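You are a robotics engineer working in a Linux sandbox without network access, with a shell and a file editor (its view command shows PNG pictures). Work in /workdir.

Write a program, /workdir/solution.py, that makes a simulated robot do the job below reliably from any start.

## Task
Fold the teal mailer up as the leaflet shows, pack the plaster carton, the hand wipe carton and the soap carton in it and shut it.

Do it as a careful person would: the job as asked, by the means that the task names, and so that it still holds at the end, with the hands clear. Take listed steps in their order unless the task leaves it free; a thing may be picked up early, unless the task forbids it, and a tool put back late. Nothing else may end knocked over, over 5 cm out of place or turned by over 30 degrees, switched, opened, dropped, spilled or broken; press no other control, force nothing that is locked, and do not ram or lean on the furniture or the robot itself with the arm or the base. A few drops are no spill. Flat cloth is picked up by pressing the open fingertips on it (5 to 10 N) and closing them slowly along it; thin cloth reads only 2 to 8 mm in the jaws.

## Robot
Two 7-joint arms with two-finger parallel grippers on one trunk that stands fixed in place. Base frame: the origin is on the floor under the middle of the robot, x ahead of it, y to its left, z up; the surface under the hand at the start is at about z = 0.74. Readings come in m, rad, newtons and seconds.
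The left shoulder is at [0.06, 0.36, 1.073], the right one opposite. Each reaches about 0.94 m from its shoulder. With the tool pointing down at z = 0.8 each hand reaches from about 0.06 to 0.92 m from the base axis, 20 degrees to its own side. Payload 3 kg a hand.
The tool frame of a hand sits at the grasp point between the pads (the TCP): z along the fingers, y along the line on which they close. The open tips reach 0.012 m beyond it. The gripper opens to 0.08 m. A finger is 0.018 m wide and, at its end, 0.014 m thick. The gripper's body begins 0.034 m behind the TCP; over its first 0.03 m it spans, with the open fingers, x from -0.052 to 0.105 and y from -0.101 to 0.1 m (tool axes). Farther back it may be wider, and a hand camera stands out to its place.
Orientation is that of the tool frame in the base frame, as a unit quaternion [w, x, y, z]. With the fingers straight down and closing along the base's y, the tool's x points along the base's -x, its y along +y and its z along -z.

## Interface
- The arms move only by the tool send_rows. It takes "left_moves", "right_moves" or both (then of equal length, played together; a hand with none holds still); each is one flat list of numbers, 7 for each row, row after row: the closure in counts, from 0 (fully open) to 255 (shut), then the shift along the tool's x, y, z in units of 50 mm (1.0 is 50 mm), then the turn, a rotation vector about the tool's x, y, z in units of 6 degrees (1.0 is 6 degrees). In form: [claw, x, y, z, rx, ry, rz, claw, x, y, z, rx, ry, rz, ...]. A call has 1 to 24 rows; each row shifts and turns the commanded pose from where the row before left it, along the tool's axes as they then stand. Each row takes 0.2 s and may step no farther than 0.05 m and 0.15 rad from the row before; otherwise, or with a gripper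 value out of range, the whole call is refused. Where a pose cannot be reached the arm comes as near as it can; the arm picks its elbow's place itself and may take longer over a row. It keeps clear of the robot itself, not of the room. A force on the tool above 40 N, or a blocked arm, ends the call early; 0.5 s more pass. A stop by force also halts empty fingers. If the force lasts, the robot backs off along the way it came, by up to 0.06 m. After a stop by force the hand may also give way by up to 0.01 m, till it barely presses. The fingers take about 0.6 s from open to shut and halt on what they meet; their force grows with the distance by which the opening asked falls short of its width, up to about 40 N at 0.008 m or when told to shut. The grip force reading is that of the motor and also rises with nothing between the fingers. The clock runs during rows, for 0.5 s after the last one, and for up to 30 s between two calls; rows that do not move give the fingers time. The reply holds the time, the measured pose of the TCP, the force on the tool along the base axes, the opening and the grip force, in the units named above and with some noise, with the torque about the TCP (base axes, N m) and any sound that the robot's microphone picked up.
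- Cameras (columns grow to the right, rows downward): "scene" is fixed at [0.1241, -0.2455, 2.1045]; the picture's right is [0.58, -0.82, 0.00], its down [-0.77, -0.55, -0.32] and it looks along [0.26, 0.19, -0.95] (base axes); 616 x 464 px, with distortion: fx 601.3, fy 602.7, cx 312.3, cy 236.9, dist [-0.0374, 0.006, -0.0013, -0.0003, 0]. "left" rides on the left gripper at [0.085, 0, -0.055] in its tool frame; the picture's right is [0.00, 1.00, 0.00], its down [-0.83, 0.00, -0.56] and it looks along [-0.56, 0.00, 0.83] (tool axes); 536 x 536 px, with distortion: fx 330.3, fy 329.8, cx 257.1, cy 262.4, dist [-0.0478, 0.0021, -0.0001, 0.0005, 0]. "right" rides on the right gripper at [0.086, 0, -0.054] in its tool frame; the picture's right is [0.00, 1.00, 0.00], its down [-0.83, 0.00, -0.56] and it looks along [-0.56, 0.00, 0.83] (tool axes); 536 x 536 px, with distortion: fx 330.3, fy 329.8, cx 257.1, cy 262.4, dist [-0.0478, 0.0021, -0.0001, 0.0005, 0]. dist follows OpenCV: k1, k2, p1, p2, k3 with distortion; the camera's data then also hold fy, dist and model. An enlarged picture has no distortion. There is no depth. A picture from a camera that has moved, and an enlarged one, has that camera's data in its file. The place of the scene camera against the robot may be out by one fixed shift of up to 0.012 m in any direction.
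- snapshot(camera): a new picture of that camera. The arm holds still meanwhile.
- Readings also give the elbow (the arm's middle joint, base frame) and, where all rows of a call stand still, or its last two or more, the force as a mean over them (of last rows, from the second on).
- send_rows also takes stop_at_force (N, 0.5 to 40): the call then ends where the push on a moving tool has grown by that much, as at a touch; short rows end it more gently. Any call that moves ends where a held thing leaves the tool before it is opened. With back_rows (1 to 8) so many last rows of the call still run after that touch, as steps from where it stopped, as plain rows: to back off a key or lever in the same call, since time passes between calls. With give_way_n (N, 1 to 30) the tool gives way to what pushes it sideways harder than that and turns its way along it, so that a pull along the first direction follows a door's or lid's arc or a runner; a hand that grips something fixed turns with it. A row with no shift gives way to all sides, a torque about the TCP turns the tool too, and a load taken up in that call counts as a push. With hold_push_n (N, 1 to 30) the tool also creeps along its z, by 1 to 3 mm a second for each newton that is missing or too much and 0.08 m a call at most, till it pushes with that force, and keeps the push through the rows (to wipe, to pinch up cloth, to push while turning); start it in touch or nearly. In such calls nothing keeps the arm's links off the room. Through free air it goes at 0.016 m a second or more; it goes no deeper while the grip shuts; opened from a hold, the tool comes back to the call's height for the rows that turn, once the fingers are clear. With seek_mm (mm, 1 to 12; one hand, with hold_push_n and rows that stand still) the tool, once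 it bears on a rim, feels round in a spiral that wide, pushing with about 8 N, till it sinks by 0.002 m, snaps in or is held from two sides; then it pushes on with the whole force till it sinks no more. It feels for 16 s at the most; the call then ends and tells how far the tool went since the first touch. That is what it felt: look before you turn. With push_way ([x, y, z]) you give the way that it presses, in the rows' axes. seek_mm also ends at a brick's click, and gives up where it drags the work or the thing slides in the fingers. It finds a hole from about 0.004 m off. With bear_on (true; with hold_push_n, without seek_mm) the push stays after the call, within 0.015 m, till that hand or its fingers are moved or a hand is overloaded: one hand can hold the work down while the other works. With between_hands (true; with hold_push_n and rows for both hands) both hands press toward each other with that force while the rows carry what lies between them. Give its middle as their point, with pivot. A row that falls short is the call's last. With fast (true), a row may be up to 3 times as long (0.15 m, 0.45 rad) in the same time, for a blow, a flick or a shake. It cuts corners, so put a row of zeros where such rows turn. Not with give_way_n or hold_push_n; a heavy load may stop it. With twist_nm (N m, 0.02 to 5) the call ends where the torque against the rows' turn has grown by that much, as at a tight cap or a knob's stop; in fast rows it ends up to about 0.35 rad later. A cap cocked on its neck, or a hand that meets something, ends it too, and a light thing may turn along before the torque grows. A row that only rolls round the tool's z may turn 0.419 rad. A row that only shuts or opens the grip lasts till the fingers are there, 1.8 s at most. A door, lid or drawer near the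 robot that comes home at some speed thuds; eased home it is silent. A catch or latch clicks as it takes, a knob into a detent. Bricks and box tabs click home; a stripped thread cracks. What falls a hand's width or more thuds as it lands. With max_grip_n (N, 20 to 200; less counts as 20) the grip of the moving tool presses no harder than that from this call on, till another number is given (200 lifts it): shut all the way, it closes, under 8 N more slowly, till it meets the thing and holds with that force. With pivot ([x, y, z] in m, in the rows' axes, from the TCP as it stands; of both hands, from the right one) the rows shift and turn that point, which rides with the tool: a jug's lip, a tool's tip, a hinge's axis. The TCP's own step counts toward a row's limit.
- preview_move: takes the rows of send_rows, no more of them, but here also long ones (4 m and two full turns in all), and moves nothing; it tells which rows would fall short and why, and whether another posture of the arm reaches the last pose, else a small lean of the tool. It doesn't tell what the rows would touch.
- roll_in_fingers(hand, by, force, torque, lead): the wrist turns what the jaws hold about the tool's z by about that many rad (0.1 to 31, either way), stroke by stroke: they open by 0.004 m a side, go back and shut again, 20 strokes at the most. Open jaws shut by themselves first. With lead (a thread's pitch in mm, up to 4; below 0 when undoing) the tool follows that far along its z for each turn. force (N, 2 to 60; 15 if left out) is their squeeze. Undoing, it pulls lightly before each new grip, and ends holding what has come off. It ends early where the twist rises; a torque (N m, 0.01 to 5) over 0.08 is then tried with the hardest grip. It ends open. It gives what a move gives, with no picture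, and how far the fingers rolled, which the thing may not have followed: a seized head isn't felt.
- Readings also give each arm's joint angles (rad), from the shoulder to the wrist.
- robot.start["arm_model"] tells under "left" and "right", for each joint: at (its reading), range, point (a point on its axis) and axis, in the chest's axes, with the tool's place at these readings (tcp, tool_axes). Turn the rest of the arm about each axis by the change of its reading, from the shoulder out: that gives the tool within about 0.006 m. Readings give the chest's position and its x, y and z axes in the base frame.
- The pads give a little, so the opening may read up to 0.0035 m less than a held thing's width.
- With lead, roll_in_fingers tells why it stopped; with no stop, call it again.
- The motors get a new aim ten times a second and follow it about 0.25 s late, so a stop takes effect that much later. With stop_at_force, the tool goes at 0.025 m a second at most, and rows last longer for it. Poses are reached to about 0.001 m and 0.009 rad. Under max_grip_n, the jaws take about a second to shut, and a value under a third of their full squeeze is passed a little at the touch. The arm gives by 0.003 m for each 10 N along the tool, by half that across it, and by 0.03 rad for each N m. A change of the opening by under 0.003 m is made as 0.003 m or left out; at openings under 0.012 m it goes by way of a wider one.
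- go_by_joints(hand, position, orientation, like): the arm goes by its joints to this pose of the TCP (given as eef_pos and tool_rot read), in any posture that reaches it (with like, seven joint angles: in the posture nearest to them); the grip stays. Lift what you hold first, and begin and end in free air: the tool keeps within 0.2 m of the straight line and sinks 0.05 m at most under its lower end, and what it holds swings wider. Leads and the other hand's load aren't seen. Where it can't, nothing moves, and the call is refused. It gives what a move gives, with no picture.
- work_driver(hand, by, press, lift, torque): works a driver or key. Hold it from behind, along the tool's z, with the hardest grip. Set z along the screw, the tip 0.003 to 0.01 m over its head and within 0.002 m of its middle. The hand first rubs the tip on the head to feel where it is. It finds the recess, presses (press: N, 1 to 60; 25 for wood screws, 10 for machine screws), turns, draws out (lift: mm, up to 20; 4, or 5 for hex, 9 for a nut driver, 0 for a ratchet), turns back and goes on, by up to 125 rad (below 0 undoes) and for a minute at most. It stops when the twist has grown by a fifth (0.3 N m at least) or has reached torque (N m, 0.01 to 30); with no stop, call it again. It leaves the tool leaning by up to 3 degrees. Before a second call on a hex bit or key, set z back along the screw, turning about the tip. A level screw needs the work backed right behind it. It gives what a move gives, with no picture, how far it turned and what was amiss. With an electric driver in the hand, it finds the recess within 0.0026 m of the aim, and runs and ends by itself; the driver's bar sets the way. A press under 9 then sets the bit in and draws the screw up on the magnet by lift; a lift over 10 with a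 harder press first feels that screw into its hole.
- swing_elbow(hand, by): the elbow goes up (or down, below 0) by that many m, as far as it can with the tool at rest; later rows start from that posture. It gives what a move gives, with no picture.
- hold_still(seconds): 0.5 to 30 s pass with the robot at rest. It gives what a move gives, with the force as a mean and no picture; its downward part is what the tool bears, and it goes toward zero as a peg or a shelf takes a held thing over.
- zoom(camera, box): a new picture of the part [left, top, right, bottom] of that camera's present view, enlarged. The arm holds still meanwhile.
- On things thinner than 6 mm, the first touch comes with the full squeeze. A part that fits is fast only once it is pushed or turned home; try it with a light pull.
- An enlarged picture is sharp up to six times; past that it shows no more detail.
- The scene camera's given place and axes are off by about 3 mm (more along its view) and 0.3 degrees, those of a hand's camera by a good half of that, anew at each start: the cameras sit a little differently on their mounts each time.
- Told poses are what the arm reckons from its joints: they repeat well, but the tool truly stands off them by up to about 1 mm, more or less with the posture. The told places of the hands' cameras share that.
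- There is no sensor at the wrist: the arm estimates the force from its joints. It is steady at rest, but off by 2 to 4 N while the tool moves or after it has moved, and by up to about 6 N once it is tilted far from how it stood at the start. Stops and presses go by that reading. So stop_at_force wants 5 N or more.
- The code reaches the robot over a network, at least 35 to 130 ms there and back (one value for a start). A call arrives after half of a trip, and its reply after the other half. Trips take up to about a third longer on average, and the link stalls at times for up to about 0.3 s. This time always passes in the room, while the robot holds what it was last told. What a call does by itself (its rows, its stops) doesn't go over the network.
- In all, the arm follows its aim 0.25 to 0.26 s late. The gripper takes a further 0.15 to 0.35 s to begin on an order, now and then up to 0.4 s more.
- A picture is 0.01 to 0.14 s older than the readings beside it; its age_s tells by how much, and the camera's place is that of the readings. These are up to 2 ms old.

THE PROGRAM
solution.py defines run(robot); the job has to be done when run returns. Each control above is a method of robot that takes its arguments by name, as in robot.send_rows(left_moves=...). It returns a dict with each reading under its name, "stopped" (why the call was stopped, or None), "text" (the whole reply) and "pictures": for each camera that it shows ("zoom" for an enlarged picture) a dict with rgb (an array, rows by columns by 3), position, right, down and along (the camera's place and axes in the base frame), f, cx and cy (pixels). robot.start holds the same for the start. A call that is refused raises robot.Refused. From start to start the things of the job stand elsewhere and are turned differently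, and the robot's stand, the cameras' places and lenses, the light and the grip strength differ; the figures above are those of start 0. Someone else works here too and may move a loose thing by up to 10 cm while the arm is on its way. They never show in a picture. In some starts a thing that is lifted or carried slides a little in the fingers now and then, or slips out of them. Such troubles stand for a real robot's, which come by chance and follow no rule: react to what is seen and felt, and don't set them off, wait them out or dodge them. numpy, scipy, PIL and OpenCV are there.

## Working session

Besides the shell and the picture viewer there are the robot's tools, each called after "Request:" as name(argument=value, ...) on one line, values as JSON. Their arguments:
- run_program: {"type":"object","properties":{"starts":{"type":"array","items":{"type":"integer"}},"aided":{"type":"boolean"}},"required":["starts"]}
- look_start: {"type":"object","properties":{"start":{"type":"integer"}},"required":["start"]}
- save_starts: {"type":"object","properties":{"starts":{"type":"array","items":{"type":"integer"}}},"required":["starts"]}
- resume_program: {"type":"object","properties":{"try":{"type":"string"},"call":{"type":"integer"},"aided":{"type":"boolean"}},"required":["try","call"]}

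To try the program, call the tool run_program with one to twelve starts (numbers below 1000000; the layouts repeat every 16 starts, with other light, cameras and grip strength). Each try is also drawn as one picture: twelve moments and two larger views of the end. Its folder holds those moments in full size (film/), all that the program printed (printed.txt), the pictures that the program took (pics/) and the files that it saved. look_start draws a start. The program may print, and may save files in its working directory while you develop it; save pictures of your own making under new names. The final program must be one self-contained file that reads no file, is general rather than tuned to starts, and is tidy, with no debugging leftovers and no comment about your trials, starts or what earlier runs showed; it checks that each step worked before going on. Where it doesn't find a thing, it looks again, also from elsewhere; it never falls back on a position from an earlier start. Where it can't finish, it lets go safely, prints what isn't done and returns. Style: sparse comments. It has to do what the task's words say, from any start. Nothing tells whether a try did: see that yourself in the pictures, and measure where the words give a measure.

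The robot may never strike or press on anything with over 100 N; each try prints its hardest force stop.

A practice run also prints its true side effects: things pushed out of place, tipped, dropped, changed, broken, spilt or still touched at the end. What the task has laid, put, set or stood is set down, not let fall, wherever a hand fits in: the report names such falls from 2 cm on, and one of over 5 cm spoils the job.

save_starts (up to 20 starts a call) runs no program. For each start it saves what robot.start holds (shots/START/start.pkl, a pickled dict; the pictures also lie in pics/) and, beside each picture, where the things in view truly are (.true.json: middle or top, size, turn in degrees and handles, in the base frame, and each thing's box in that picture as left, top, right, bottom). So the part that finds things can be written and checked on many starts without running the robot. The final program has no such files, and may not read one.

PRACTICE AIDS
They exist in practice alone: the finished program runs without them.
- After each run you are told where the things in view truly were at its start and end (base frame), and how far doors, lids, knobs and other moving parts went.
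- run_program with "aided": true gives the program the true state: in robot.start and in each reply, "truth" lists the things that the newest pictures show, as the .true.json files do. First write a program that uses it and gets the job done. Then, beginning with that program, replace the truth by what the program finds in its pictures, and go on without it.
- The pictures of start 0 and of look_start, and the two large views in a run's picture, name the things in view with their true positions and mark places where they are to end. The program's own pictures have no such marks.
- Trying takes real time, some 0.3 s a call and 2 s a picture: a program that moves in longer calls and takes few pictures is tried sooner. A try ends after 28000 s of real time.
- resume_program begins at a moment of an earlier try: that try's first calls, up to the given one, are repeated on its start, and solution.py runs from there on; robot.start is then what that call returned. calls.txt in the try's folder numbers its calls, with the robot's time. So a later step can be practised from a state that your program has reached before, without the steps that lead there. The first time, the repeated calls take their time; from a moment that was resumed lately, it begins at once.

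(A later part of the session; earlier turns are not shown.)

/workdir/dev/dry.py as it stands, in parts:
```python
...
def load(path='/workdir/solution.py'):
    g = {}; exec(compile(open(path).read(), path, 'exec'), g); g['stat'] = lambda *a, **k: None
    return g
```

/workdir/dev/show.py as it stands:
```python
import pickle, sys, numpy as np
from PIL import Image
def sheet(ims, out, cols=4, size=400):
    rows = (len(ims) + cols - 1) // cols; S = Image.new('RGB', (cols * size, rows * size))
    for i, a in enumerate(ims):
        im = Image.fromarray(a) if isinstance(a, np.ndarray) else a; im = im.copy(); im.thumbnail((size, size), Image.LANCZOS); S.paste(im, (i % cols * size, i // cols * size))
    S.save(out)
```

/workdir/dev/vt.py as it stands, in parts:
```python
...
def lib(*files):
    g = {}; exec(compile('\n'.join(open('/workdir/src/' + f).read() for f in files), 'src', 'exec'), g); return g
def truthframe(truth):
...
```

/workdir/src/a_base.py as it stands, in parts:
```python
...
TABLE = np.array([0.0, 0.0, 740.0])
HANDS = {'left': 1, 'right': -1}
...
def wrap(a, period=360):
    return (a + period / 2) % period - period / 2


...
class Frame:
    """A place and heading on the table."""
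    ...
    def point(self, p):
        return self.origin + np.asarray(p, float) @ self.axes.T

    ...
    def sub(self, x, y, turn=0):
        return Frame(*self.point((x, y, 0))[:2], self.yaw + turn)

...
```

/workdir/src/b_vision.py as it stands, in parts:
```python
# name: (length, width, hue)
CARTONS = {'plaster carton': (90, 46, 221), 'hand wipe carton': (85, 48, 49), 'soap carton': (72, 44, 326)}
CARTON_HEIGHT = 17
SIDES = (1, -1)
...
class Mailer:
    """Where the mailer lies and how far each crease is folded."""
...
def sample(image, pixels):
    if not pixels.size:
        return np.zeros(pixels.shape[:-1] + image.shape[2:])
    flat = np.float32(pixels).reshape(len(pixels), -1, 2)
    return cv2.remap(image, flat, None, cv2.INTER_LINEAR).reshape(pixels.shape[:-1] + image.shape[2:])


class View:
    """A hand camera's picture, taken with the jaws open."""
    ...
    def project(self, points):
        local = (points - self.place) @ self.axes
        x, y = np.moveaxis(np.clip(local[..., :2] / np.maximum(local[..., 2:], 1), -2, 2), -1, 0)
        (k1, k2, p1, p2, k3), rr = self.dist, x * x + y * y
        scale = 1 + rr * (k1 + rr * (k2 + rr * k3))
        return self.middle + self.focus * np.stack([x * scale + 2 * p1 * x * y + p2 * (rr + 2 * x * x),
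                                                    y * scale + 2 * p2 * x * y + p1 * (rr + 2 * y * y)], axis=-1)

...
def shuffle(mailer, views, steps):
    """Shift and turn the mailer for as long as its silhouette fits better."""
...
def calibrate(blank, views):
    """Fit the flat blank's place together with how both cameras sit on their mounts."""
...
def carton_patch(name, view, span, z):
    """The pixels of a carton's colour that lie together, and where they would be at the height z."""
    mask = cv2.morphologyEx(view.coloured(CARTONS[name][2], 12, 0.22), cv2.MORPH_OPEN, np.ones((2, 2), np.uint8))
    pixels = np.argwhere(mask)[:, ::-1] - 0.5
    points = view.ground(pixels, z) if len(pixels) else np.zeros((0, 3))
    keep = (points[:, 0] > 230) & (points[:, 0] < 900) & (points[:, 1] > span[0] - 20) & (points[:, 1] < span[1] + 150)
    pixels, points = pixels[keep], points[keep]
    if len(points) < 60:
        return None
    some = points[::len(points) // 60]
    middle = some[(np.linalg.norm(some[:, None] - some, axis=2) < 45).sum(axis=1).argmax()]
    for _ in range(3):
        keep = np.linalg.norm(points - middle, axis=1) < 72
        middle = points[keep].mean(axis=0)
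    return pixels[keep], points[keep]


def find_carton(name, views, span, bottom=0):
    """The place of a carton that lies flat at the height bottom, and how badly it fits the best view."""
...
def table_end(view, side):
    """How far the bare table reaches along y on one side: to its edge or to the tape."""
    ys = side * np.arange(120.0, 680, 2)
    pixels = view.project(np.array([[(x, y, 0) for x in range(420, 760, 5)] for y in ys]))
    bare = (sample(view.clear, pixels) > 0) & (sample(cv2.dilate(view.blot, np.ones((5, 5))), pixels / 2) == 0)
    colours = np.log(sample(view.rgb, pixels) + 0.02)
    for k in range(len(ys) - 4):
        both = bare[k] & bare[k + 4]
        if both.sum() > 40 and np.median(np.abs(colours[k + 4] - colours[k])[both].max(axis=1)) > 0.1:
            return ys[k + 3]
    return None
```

```bash
cd /workdir && ls runs | tail -12 && cat dev/vt.py | head -40 && cat dev/pk.py && python3 - <<'E'
import pickle
for r in ('071_start0','071_start5','071_start13'):
    L=pickle.load(open('runs/%s/log.pkl'%r,'rb'))
    print(r, L['looks'][0]['span'], len(L['shots']), len(L['looks']))
E
```

```text
069_start7
070_start0
070_start10
070_start15
070_start3
070_start6
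071_start0
071_start13
071_start5
072_start0
073_start13
074_start13
import pickle, sys, time, numpy as np
np.set_printoptions(precision=2, suppress=True, linewidth=200)
def lib(*files):
    g = {}; exec(compile('\n'.join(open('/workdir/src/' + f).read() for f in files), 'src', 'exec'), g); return g
def truthframe(truth):
    T = {t['name'].replace('teal mailer ', ''): t for t in truth}
    PIV = {'left outer wall': (-100.7, 0), 'right outer wall': (100.7, 0), 'front wall': (0, -59), 'back wall': (0, 59)}
    FL = {'left wall top': (-158.7, 0), 'right wall top': (158.7, 0), 'left inner wall': (-165.6, 0), 'right inner wall': (165.6, 0), 'lid': (0, 117), 'tuck flap': (0, 231.6)}
    A = [(0, 0)]; B = [T['teal mailer']['centre'][:2]]
    for n, v in {**PIV, **FL}.items():
        if n in T and (n in PIV or T[n]['pivot'][2] < 0.7425): A.append(v); B.append(T[n]['pivot'][:2])
    A = np.array(A); B = 1000 * np.array(B); a = A - A.mean(0); c = B - B.mean(0)
    y = np.arctan2((a[:, 0] * c[:, 1] - a[:, 1] * c[:, 0]).sum(), (a * c).sum()) if len(A) > 2 else np.radians(T['teal mailer']['yaw'])
    return np.r_[B.mean(0) - np.array([[np.cos(y), -np.sin(y)], [np.sin(y), np.cos(y)]]) @ A.mean(0), np.degrees(y)]
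import sys; sys.path.insert(0, '/workdir/dev')
from vt import *
from show import sheet
globals().update(lib('a_base.py', 'b_vision.py', 'c_poses.py'))
L = pickle.load(open('/workdir/runs/%s/log.pkl' % sys.argv[1], 'rb')); lk = L['looks'][-1]; ims = []
for s in L['shots']:
    if int(sys.argv[2]) <= s['n'] <= int(sys.argv[3]) and not any(s['n'] in l['shots'] for l in L['looks']):
        v = View(s['pic'], s['cam'], np.array(lk['mounts'][s['cam']])); ims.append(s['pic']['rgb']); o = ''
        for t in s['truth']:
            if t['name'] in CARTONS and np.linalg.norm(1000 * np.array(t['centre'][:2]) - v.place[:2]) < 130:
                f, m = find_carton(t['name'], [v], lk['span'], 1000 * t['centre'][2] - 748.5)
                o += ' | %s true %s %.0f tilt %s' % (t['name'][:4], 1000 * np.array(t['centre']) - TABLE, t['yaw'], t.get('tilt')) + (' seen %s %.0f miss %.1f' % (f.origin[:2].round(), f.yaw, m) if f else '')
        print(s['n'], s['cam'], v.place.round(), o)
sheet(ims, '/workdir/tmp/pk.png', 4, 300)
071_start0 (np.float64(-582.0), np.float64(224.0)) 57 24
071_start5 (np.float64(-428.0), np.float64(370.0)) 51 18
071_start13 (np.float64(-384.0), np.float64(324.0)) 47 17
```

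```bash
cd /workdir && cat dev/show.py && cat > dev/te.py <<'E'
import sys; sys.path.insert(0, '/workdir/dev')
from vt import *
from show import sheet
globals().update(lib('a_base.py', 'b_vision.py', 'c_poses.py'))
ims=[]
for r in ['070_start0','070_start3','070_start6','070_start10','070_start15','071_start0','071_start5','071_start13']:
    L = pickle.load(open('/workdir/runs/%s/log.pkl' % r, 'rb'))
    shots = L['shots'] if isinstance(L,dict) else L
    o=[]
    for s in shots[:2]:
        v = View(s['pic'], s['cam'], np.zeros(6)); e=table_end(v, HANDS[s['cam']]); o.append(e)
        im=s['pic']['rgb'].copy()
        if e is not None:
            for p in v.project(np.array([(x,e,0) for x in range(420,760,10)])): cv2.circle(im,tuple(np.int32(p)),2,(255,0,0),-1)
        ims.append(im)
    print(r,o)
sheet(ims[-6:], '/workdir/tmp/te.png', 3, 450)
E
python3 dev/te.py
```

```text
import pickle, sys, numpy as np
from PIL import Image
def sheet(ims, out, cols=4, size=400):
    rows = (len(ims) + cols - 1) // cols; S = Image.new('RGB', (cols * size, rows * size))
    for i, a in enumerate(ims):
        im = Image.fromarray(a) if isinstance(a, np.ndarray) else a; im = im.copy(); im.thumbnail((size, size), Image.LANCZOS); S.paste(im, (i % cols * size, i // cols * size))
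    S.save(out)
070_start0 [np.float64(222.0), np.float64(-582.0)]
070_start3 [np.float64(268.0), np.float64(-530.0)]
070_start6 [np.float64(320.0), np.float64(-478.0)]
070_start10 [np.float64(366.0), np.float64(-430.0)]
070_start15 [np.float64(320.0), np.float64(-478.0)]
071_start0 [np.float64(224.0), np.float64(-582.0)]
071_start5 [np.float64(370.0), np.float64(-428.0)]
071_start13 [np.float64(324.0), np.float64(-384.0)]
```

View /workdir/tmp/te.png

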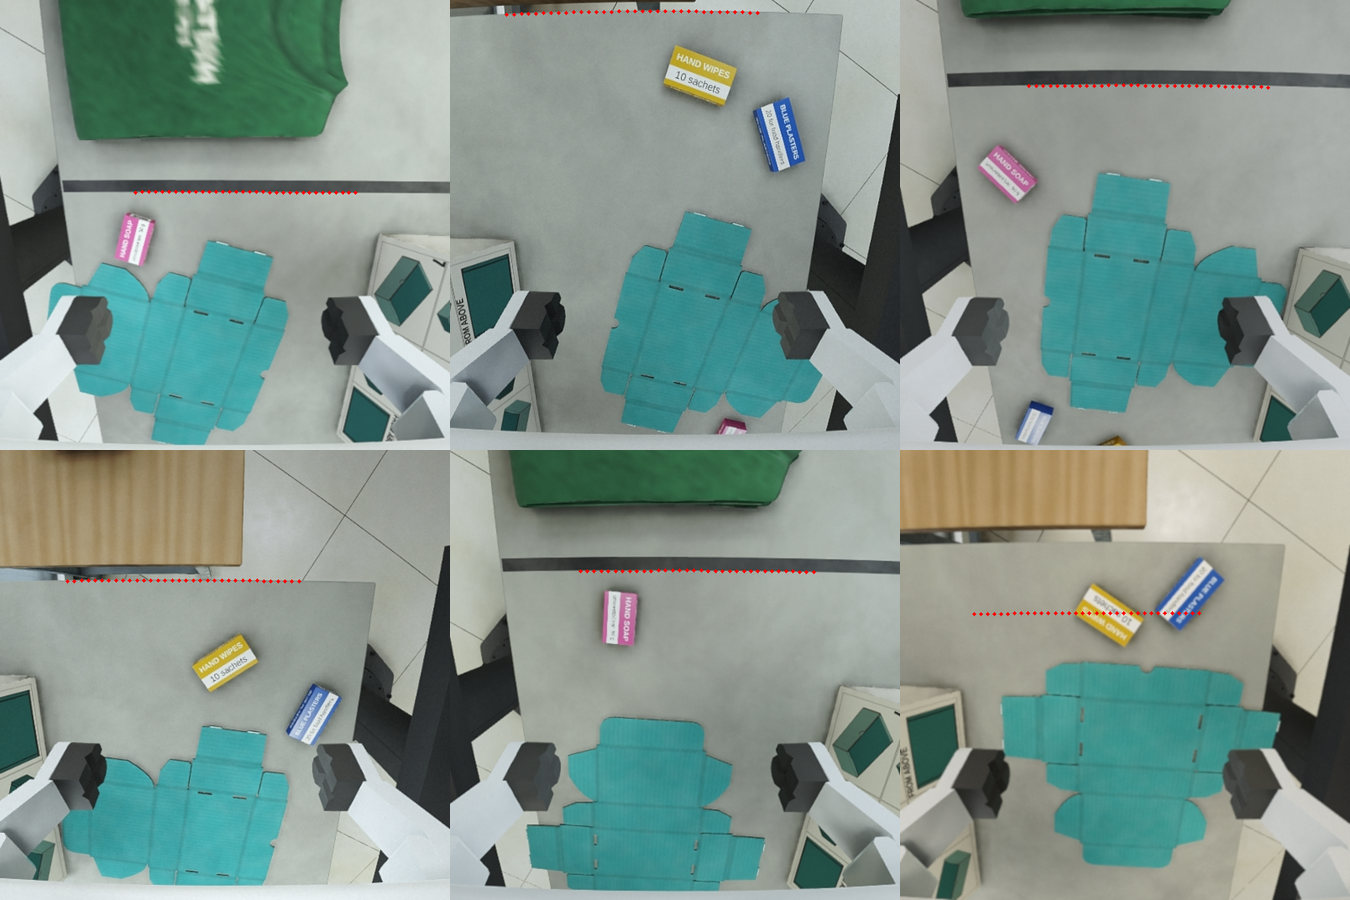

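```bash
cd /workdir && cat dev/ed.py && python3 - <<'E'
import sys; sys.path.insert(0,'dev')
from ed import *
sub('b_vision.py', "if both.sum() > 40 and np.median(np.abs(colours[k + 4] - colours[k])[both].max(axis=1)) > 0.1:", "if both.sum() > 40 and np.quantile(np.abs(colours[k + 4] - colours[k])[both].max(axis=1), 0.2) > 0.07:")
E
python3 dev/te.py; cat > dev/ch.py <<'E'
import sys; sys.path.insert(0, '/workdir/dev')
from vt import *
globals().update(lib('a_base.py', 'b_vision.py', 'c_poses.py'))
from collections import defaultdict
H=defaultdict(list)
for r in ['070_start0','070_start3','070_start6','070_start10','070_start15','071_start0','071_start5','071_start13','074_start13']:
    L = pickle.load(open('/workdir/runs/%s/log.pkl' % r, 'rb'))
    shots = L['shots'] if isinstance(L,dict) else L
    for s in shots[:8]:
        v = View(s['pic'], s['cam'], np.zeros(6))
        for t in s['truth']:
            if t['name'] in CARTONS:
                l,w,_=CARTONS[t['name']]; c=1000*np.array(t['centre'])-TABLE
                P=Frame(c[0],c[1],t['yaw']).point([(x*l/2,y*w/2,z) for x in SIDES for y in SIDES for z in (0,17)])
                px=v.project(P)
                if px.min()<5 or px.max()>530 or (sample(v.clear,px)==0).any(): continue
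                m=np.zeros(v.clear.shape,np.uint8); cv2.fillConvexPoly(m,cv2.convexHull(np.int32(px)),1); m=cv2.erode(m,np.ones((3,3)))
                h=v.hsv[m>0]; h=h[h[:,1]>0.2]
                if len(h)>50: H[t['name']].append((r,*np.percentile(h[:,0],[3,50,97]),*np.percentile(h[:,1],[10,50,90]),*np.percentile(h[:,2],[5,50,95])))
for n in H:
    a=np.array([x[1:] for x in H[n]]); print(n,len(a)); print(' min',a.min(0)); print(' med',np.median(a,0)); print(' max',a.max(0))
E
python3 dev/ch.py
```

```text
def sub(path, *pairs):
    path = '/workdir/src/' + path; s = open(path).read()
    for a, b in zip(pairs[::2], pairs[1::2]):
        assert s.count(a) == 1, (path, a, s.count(a)); s = s.replace(a, b)
    open(path, 'w').write(s)
def between(path, a, b, new):
    path = '/workdir/src/' + path; s = open(path).read(); i = s.index(a); j = s.index(b, i) if b else len(s); open(path, 'w').write(s[:i] + new + s[j:])
070_start0 [np.float64(222.0), np.float64(-582.0)]
070_start3 [np.float64(268.0), np.float64(-530.0)]
070_start6 [np.float64(320.0), np.float64(-478.0)]
070_start10 [np.float64(366.0), np.float64(-430.0)]
070_start15 [np.float64(320.0), np.float64(-478.0)]
071_start0 [np.float64(222.0), np.float64(-582.0)]
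071_start5 [np.float64(370.0), np.float64(-430.0)]
071_start13 [np.float64(324.0), np.float64(-482.0)]
soap carton 33
 min [306.79 318.87 322.51   0.22   0.3    0.38   0.27   0.54   0.63]
 med [316.2  323.02 334.57   0.25   0.4    0.51   0.39   0.64   0.73]
 max [324.12 327.49 349.52   0.33   0.58   0.64   0.65   0.72   0.83]
plaster carton 21
 min [217.69 220.2  223.28   0.23   0.35   0.56   0.21   0.38   0.63]
 med [219.87 221.5  225.28   0.3    0.61   0.76   0.4    0.6    0.75]
 max [222.44 224.26 227.4    0.39   0.75   0.86   0.55   0.7    0.84]
hand wipe carton 31
 min [34.97 39.01 41.21  0.21  0.27  0.62  0.2   0.36  0.65]
 med [37.89 44.78 46.19  0.3   0.54  0.79  0.39  0.67  0.73]
 max [47.34 49.17 53.46  0.35  0.78  0.9   0.64  0.71  0.78]
```

```bash
cd /workdir && python3 - <<'E'
import sys; sys.path.insert(0,'dev')
from ed import *
sub('b_vision.py', "(85, 48, 49), 'soap carton': (72, 44, 326)", "(85, 48, 44), 'soap carton': (72, 44, 324)", "CARTONS[name][2], 12, 0.22", "CARTONS[name][2], 15, 0.22")
E
cat > dev/cf.py <<'E'
import sys; sys.path.insert(0, '/workdir/dev')
from vt import *
globals().update(lib('a_base.py', 'b_vision.py', 'c_poses.py'))
for r in sys.argv[1:]:
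    L = pickle.load(open('/workdir/runs/%s/log.pkl' % r, 'rb')); lk=L['looks'][-1]; span=(lk['span'][1]-804, lk['span'][1]); inlook=sum((l['shots'] for l in L['looks']),[])
    for s in L['shots']:
        if s['n'] in inlook: continue
        v = View(s['pic'], s['cam'], np.array(lk['mounts'][s['cam']])); o=''
        for t in s['truth']:
            if t['name'] in CARTONS:
                c=1000*np.array(t['centre'])-TABLE
                f,m=find_carton(t['name'],[v],span,c[2]-8.5)
                if f: o+=' | %s z%.0f t%s e%.1f a%.0f m%.1f'%(t['name'][:4],c[2],t.get('tilt'),np.linalg.norm(f.origin[:2]-c[:2]),wrap(f.yaw-t['yaw'],180),m)
                else: o+=' | %s none'%t['name'][:4]
        print(r,s['n'],s['cam'][0],'%.0f'%v.place[2],o)
E
python3 dev/cf.py 071_start0 071_start5 071_start13 074_start13
```

```text
071_start0 4 l 410  | plas none | hand none | soap z8 t0 e1.1 a1 m0.9
071_start0 5 r 412  | plas z8 t0 e3.0 a0 m0.6 | hand z8 t0 e1.1 a0 m0.5 | soap z8 t0 e11.4 a49 m15.4
071_start0 7 l 355  | plas none | hand none | soap z8 t0 e4.1 a1 m0.8
071_start0 8 r 358  | plas z8 t0 e2.6 a-0 m0.5 | hand z8 t0 e4.0 a1 m0.4 | soap none
071_start0 10 l 326  | plas z8 t0 e4.8 a-1 m1.0 | hand z8 t0 e9.5 a60 m3.4 | soap z8 t0 e3.1 a-0 m5.7
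071_start0 11 r 329  | plas none | hand none | soap z8 t0 e3.7 a0 m0.9
071_start0 13 l 186  | plas none | soap z8 t0 e4.0 a0 m0.2
071_start0 15 l 136  | plas none | soap z8 t0 e4.4 a0 m0.2
071_start0 24 l 146  | plas none | soap z8 t0 e2.3 a-0 m0.6
071_start5 4 l 411  | plas z8 t0 e1.8 a-1 m7.7 | hand z8 t0 e14.4 a58 m23.8 | soap z8 t0 e0.2 a-1 m0.7
071_start5 5 r 411  | plas z8 t0 e2.7 a0 m0.7 | hand z8 t0 e2.8 a-0 m0.3 | soap none
071_start5 7 l 356  | plas none | hand none | soap z8 t0 e1.1 a-2 m4.6
071_start5 8 r 357  | plas z8 t0 e7.6 a14 m5.0 | hand z8 t0 e1.0 a0 m0.5 | soap none
071_start5 10 l 327  | plas z8 t0 e35.5 a14 m26.7 | hand z8 t0 e2.9 a1 m0.7 | soap z8 t0 e18.8 a-2 m15.4
071_start5 11 r 328  | plas z8 t0 e50.5 a-89 m25.7 | hand none | soap none
071_start5 13 r 188  | plas z8 t0 e1.5 a0 m0.2 | hand z8 t0 e25.7 a-9 m16.7 | soap z8 t0 e11.9 a-5 m1.0
071_start5 15 r 137  | plas z8 t0 e1.5 a0 m0.2 | hand none | soap none
071_start5 24 r 146  | plas z8 t0 e0.2 a0 m0.3 | hand z8 t0 e23.9 a-9 m12.4 | soap none
071_start5 27 r 187  | plas z8 t0 e1.1 a0 m0.6 | hand z8 t0 e1.3 a-0 m0.3 | soap none
071_start5 29 r 137  | plas z8 t0 e0.8 a2 m2.4 | hand z8 t0 e1.1 a-0 m0.2 | soap none
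071_start5 38 r 147  | plas z8 t0 e2.1 a-0 m1.3 | hand z8 t0 e19.9 a-73 m8.2 | soap none
071_start5 41 l 186  | plas none | hand z8 t0 e70.4 a-72 m26.8 | soap z8 t0 e0.9 a-1 m0.4
071_start5 43 l 137  | plas none | hand none | soap z8 t0 e1.1 a-1 m0.3
071_start5 52 l 147  | plas none | hand none | soap z8 t0 e1.2 a-0 m0.7
071_start13 4 l 409  | plas none | hand none | soap z8 t0 e1.0 a1 m0.5
071_start13 5 r 408  | plas z8 t0 e0.3 a0 m0.6 | hand z8 t0 e0.1 a0 m0.6 | soap none
071_start13 8 l 355  | plas none | hand none | soap z8 t0 e4.0 a0 m1.4
071_start13 9 r 354  | plas z8 t0 e3.6 a0 m0.9 | hand z8 t0 e3.2 a-0 m0.6 | soap none
071_start13 11 l 327  | plas z8 t0 e4.7 a2 m1.6 | hand z8 t0 e3.7 a0 m0.8 | soap none
071_start13 12 r 325  | plas none | hand z8 t0 e32.0 a23 m14.9 | soap z8 t0 e16.1 a0 m2.3
071_start13 14 l 187  | plas none | hand none | soap z8 t0 e1.1 a0 m0.4
071_start13 16 l 136  | plas none | hand none | soap z8 t0 e1.5 a1 m1.6
071_start13 23 l 410  | plas none | hand none | soap z8 t0 e2.0 a0 m0.5
071_start13 24 r 408  | plas z8 t0 e0.4 a0 m0.8 | hand z8 t0 e0.2 a0 m0.6 | soap none
071_start13 26 l 186  | plas none | hand none | soap z8 t0 e2.0 a-0 m0.3
071_start13 28 l 136  | plas none | hand none | soap z8 t0 e1.8 a-0 m0.2
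071_start13 37 l 146  | plas none | hand none | soap z8 t0 e2.4 a0 m1.0
074_start13 245 r 184  | plas z8 t0 e2.1 a0 m0.2 | hand z8 t0 e3.4 a1 m0.2
074_start13 247 r 134  | plas z8 t0 e2.0 a0 m0.3 | hand z8 t0 e3.2 a0 m0.2
074_start13 249 r 143  | plas z8 t0 e1.5 a-0 m0.3 | hand z8 t0 e1.9 a0 m0.4
074_start13 251 r 144  | plas z8 t0 e1.6 a0 m0.3 | hand z8 t0 e2.6 a0 m0.6
074_start13 257 r 102  | plas z37 t0 e1.5 a0 m0.2 | hand z8 t0 e6.1 a-1 m1.6
074_start13 264 r 193  | plas z40 t42 e19.9 a79 m10.0 | hand z8 t0 e294.8 a-56 m12.3
074_start13 270 r 183  | plas none | hand z8 t0 e1.7 a0 m0.3
074_start13 272 r 133  | plas none | hand z8 t0 e2.3 a0 m0.4
074_start13 277 r 101  | plas none | hand z37 t0 e17.8 a-80 m2.8
074_start13 284 r 193  | plas z40 t42 e17.7 a86 m8.8 | hand z11 t0 e22.9 a89 m9.4
074_start13 291 l 184  | plas none | hand none | soap z8 t0 e2.1 a0 m0.9
074_start13 293 l 135  | plas none | hand none | soap z8 t0 e2.4 a0 m0.6
074_start13 298 l 102  | plas none | hand none | soap z37 t0 e2.6 a1 m1.9
074_start13 305 l 193  | plas z40 t42 e21.5 a82 m9.9 | hand z11 t0 e11.1 a-7 m10.3 | soap z24 t41 e3.3 a-1 m3.2
```

```bash
cd /workdir && cat > dev/cal.py <<'E'
import sys; sys.path.insert(0, '/workdir/dev')
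from vt import *
globals().update(lib('a_base.py', 'b_vision.py', 'c_poses.py'))
for r in sys.argv[1:]:
    L = pickle.load(open('/workdir/runs/%s/log.pkl' % r, 'rb')); shots=(L['shots'] if isinstance(L,dict) else L)[:6]
    tf=truthframe(sum((s['truth'] for s in shots),[]))
    views=[View(s['pic'],s['cam'],np.zeros(6)) for s in shots]
    m,mounts=calibrate(shuffle(Mailer(Frame(*tf)),views,(4,2)),views)
    print(r,'blank err',m.frame.origin[:2]-tf[:2],'%.2f'%wrap(m.frame.yaw-tf[2]),mounts)
    for s in L['shots'][:14]:
        for t in s['truth']:
            if t['name'] in CARTONS and s['pic']['position'][2]<0.95:
                c=1000*np.array(t['centre'])-TABLE
                o=[]
                for mt in (np.zeros(6),mounts[s['cam']]):
                    f,ms=find_carton(t['name'],[View(s['pic'],s['cam'],mt)],(-600,400),c[2]-8.5)
                    if f and ms<1: o.append(f.origin[:2]-c[:2])
                if o: print('  ',s['n'],s['cam'],t['name'][:4],*o, 'cam x', np.array(s['pic']['right']).round(1))
E
python3 dev/cal.py 071_start0 071_start5 071_start13
```

```text
071_start0 blank err [ 0.69 -0.61] -0.08 {'left': array([-1.43,  2.12, -0.08, -0.19,  0.1 , -0.17]), 'right': array([-0.59,  5.44, -1.07,  0.12, -0.07,  0.11])}
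   13 left soap [-0.23  1.18] [1.73 3.54] cam x [-1.   0.3  0. ]
   15 left soap [-0.14  1.63] [1.81 3.93] cam x [-1.   0.3  0. ]
   24 left soap [-1.3   3.05] [1.36 1.85] cam x [-0.  1.  0.]
071_start5 blank err [-0.06  0.59] -0.10 {'left': array([ 1.02,  0.5 , -1.87, -0.03,  0.16,  0.15]), 'right': array([ 2.05,  1.62, -1.14,  0.02, -0.03, -0.01])}
   13 right plas [ 1.35 -0.4 ] [0.11 1.44] cam x [-0.9  0.4  0. ]
   13 right soap [ 1.65 11.79] cam x [-0.9  0.4  0. ]
   15 right plas [ 1.06 -0.47] [-0.19  1.5 ] cam x [-0.9  0.4  0. ]
   24 right plas [-1.18 -2.12] [ 0.02 -0.2 ] cam x [-0.  1.  0.]
   27 right plas [ 0.46 -1.47] [1.08 0.03] cam x [-0.6  0.8  0. ]
   27 right hand [ 0.33 -0.94] [0.28 1.27] cam x [-0.6  0.8  0. ]
   29 right hand [-0.26 -1.16] [-0.25  1.12] cam x [-0.6  0.8  0. ]
   41 left soap [-0.41 -1.28] [ 0.86 -0.26] cam x [0.7 0.7 0. ]
   43 left soap [-0.22 -1.25] [ 0.98 -0.43] cam x [0.7 0.7 0. ]
071_start13 blank err [ 1.12 -0.07] 0.22 {'left': array([ 0.69,  4.11,  0.51, -0.03,  0.11, -0.38]), 'right': array([-0.67,  0.45,  1.74, -0.06,  0.15, -0.22])}
   14 left soap [-0.09  3.39] [ 0.39 -1.07] cam x [ 1.  -0.1  0. ]
   26 left soap [-0.61  2.47] [ 0.44 -1.92] cam x [ 1.  0. -0.]
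   28 left soap [-0.41  2.89] [ 0.74 -1.61] cam x [ 1.  0. -0.]
```

```bash
cd /workdir && for r in 071_start0 071_start5 071_start13 073_start13 074_start13; do echo $r; cat runs/$r/looks.txt | cut -c1-150; done
```

```text
071_start0
look@29 t46 (519 -82 74.6) 
look@48 t79 (535 -190 23.8) 
look@51 t81 (535 -190 23.8) 
look@71 t120 (502 -160 1.7) 
look@76 t127 (502 -160 1.6) 
look@81 t135 (502 -160 1.6) 
look@86 t142 (502 -160 1.6) 
look@97 t164 (505 -164 -20.4) 
look@115 t194 (508 -166 -19.7) T=58
look@127 t215 (450 -178 -31.7) F=25 T=53
look@131 t218 (450 -178 -31.7) F=25 T=53
look@147 t250 (451 -178 -31.7) F=83
look@161 t273 (451 -178 -31.7) B=31 L=1 T=45
look@177 t307 (451 -183 -31.5) B=72 L=-23 T=36
look@188 t328 (528 -113 -90.3) 
look@205 t368 (527 -114 -90.5) rfe=84 rbe=79
look@223 t409 (525 -115 -90.7) lfe=87 lbe=83
look@238 t436 (523 -115 -91.0) ro=36 rt=7
look@289 t532 (454 -231 -63.2) B=67 L=-38 T=36 ro=49 rt=41 ri=70
look@292 t535 (457 -229 -63.5) B=67 L=-38 T=36 ro=49 rt=41 ri=70
look@340 t617 (420 -122 -68.0) B=66 L=-37 T=89 ro=49 rt=44 ri=70
look@343 t620 (420 -122 -67.6) B=66 L=-37 T=89 ro=49 rt=44 ri=70
look@368 t660 (323 -95 -64.1) B=65 L=-31 T=70 ro=32 rt=44 ri=70
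look@371 t662 (323 -95 -64.2) B=65 L=-31 T=70 ro=32 rt=44 ri=70
071_start5
look@56 t73 (537 24 -98.2) 
look@69 t96 (512 -66 -15.0) 
look@78 t109 (512 -72 -18.0) 
look@98 t139 (514 -74 -17.6) T=58
look@112 t163 (512 -79 -17.8) F=17 T=58
look@126 t190 (513 -78 -17.6) F=84 rfe=-6 lfe=-6
look@140 t213 (513 -78 -17.6) B=31 L=1 T=44
look@153 t242 (514 -78 -17.9) B=73 L=-22 T=35
look@164 t260 (530 -30 -90.0) 
look@184 t304 (531 -29 -89.8) rfe=85 rbe=82 rw=28
look@202 t345 (531 -30 -90.2) lfe=87 lbe=81
look@217 t369 (532 -30 -90.0) ro=37 rt=7
look@268 t457 (472 -151 -59.5) B=66 L=-38 T=86 rw=11 ro=49 rt=41 ri=69
look@272 t460 (472 -151 -59.4) B=66 L=-38 T=86 ro=49 rt=41 ri=69
look@287 t488 (375 -156 -48.8) B=67 L=-31 T=68 rw=28 ro=49 rt=41 ri=69
look@290 t490 (375 -156 -48.9) B=67 L=-31 T=68 ro=49 rt=41 ri=69
look@309 t522 (303 -178 -41.1) B=67 L=-12 T=67 rbe=66 rw=56 ro=45 rt=34 ri=69
look@313 t524 (303 -178 -40.8) B=67 L=-12 T=67 ro=45 rt=34 ri=69
071_start13
look@41 t54 (502 -188 -3.7) 
look@50 t69 (506 -90 -17.9) 
look@69 t99 (508 -92 -17.4) T=59
look@84 t127 (507 -97 -17.8) F=16 T=59
look@97 t152 (507 -97 -17.8) F=83
look@111 t176 (508 -96 -17.6) B=31 L=1 T=45
look@124 t205 (508 -96 -17.9) B=73 L=-23 T=35
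look@135 t224 (529 -31 -89.8) 
look@152 t262 (529 -31 -90.0) rfe=86 rbe=80
look@170 t303 (528 -31 -90.0) lfe=86 lbe=82 lw=10
look@185 t327 (528 -30 -90.0) ro=38
look@235 t415 (464 -130 -62.1) B=67 L=-24 T=36 ro=49 rt=43 ri=69
look@239 t418 (470 -127 -62.1) B=67 L=-24 T=36 ro=49 rt=43 ri=69
look@287 t494 (534 -15 -100.0) B=67 L=-18 T=46 rbe=74 ro=49 rt=45 ri=70
look@290 t496 (534 -15 -99.8) B=67 L=-18 T=46 ro=39 rt=45 ri=70
look@306 t524 (495 17 -100.0) B=67 L=-20 T=42 rbe=87 ro=51 rt=46 ri=67
look@309 t526 (496 17 -100.8) B=67 L=-20 T=42 ro=51 rt=46 ri=67
073_start13
look@188 t328 (528 -30 -90.0) ro=38
look@206 t359 (530 -16 -91.0) B=73 L=-24 T=36 ro=50 rt=24 ri=53
look@222 t386 (530 -15 -91.0) B=73 L=-24 T=36 rbe=77 ro=47 rt=24 ri=53
look@238 t413 (531 -13 -91.0) B=73 L=-24 T=36 ro=47 rt=24 ri=53
074_start13
look@188 t328 (528 -30 -90.0) ro=38
look@208 t366 (525 -30 -90.0) B=88 L=-23 T=49 ro=90 rt=89 ri=91
look@223 t391 (525 -31 -90.0) lo=39
look@243 t429 (524 -31 -89.7) B=88 L=-23 T=49 lo=90 lt=89 li=90
look@268 t456 (519 -29 -89.1) 
look@288 t484 (519 -6 -89.1) 
look@309 t512 (519 -6 -89.1) 
look@321 t539 (519 -6 -89.1) L=-24 T=49 rw=0
look@333 t568 (519 -6 -89.1) L=-24 T=49 rw=0
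look@345 t596 (519 -6 -89.1) L=-24 T=49 rw=0
```

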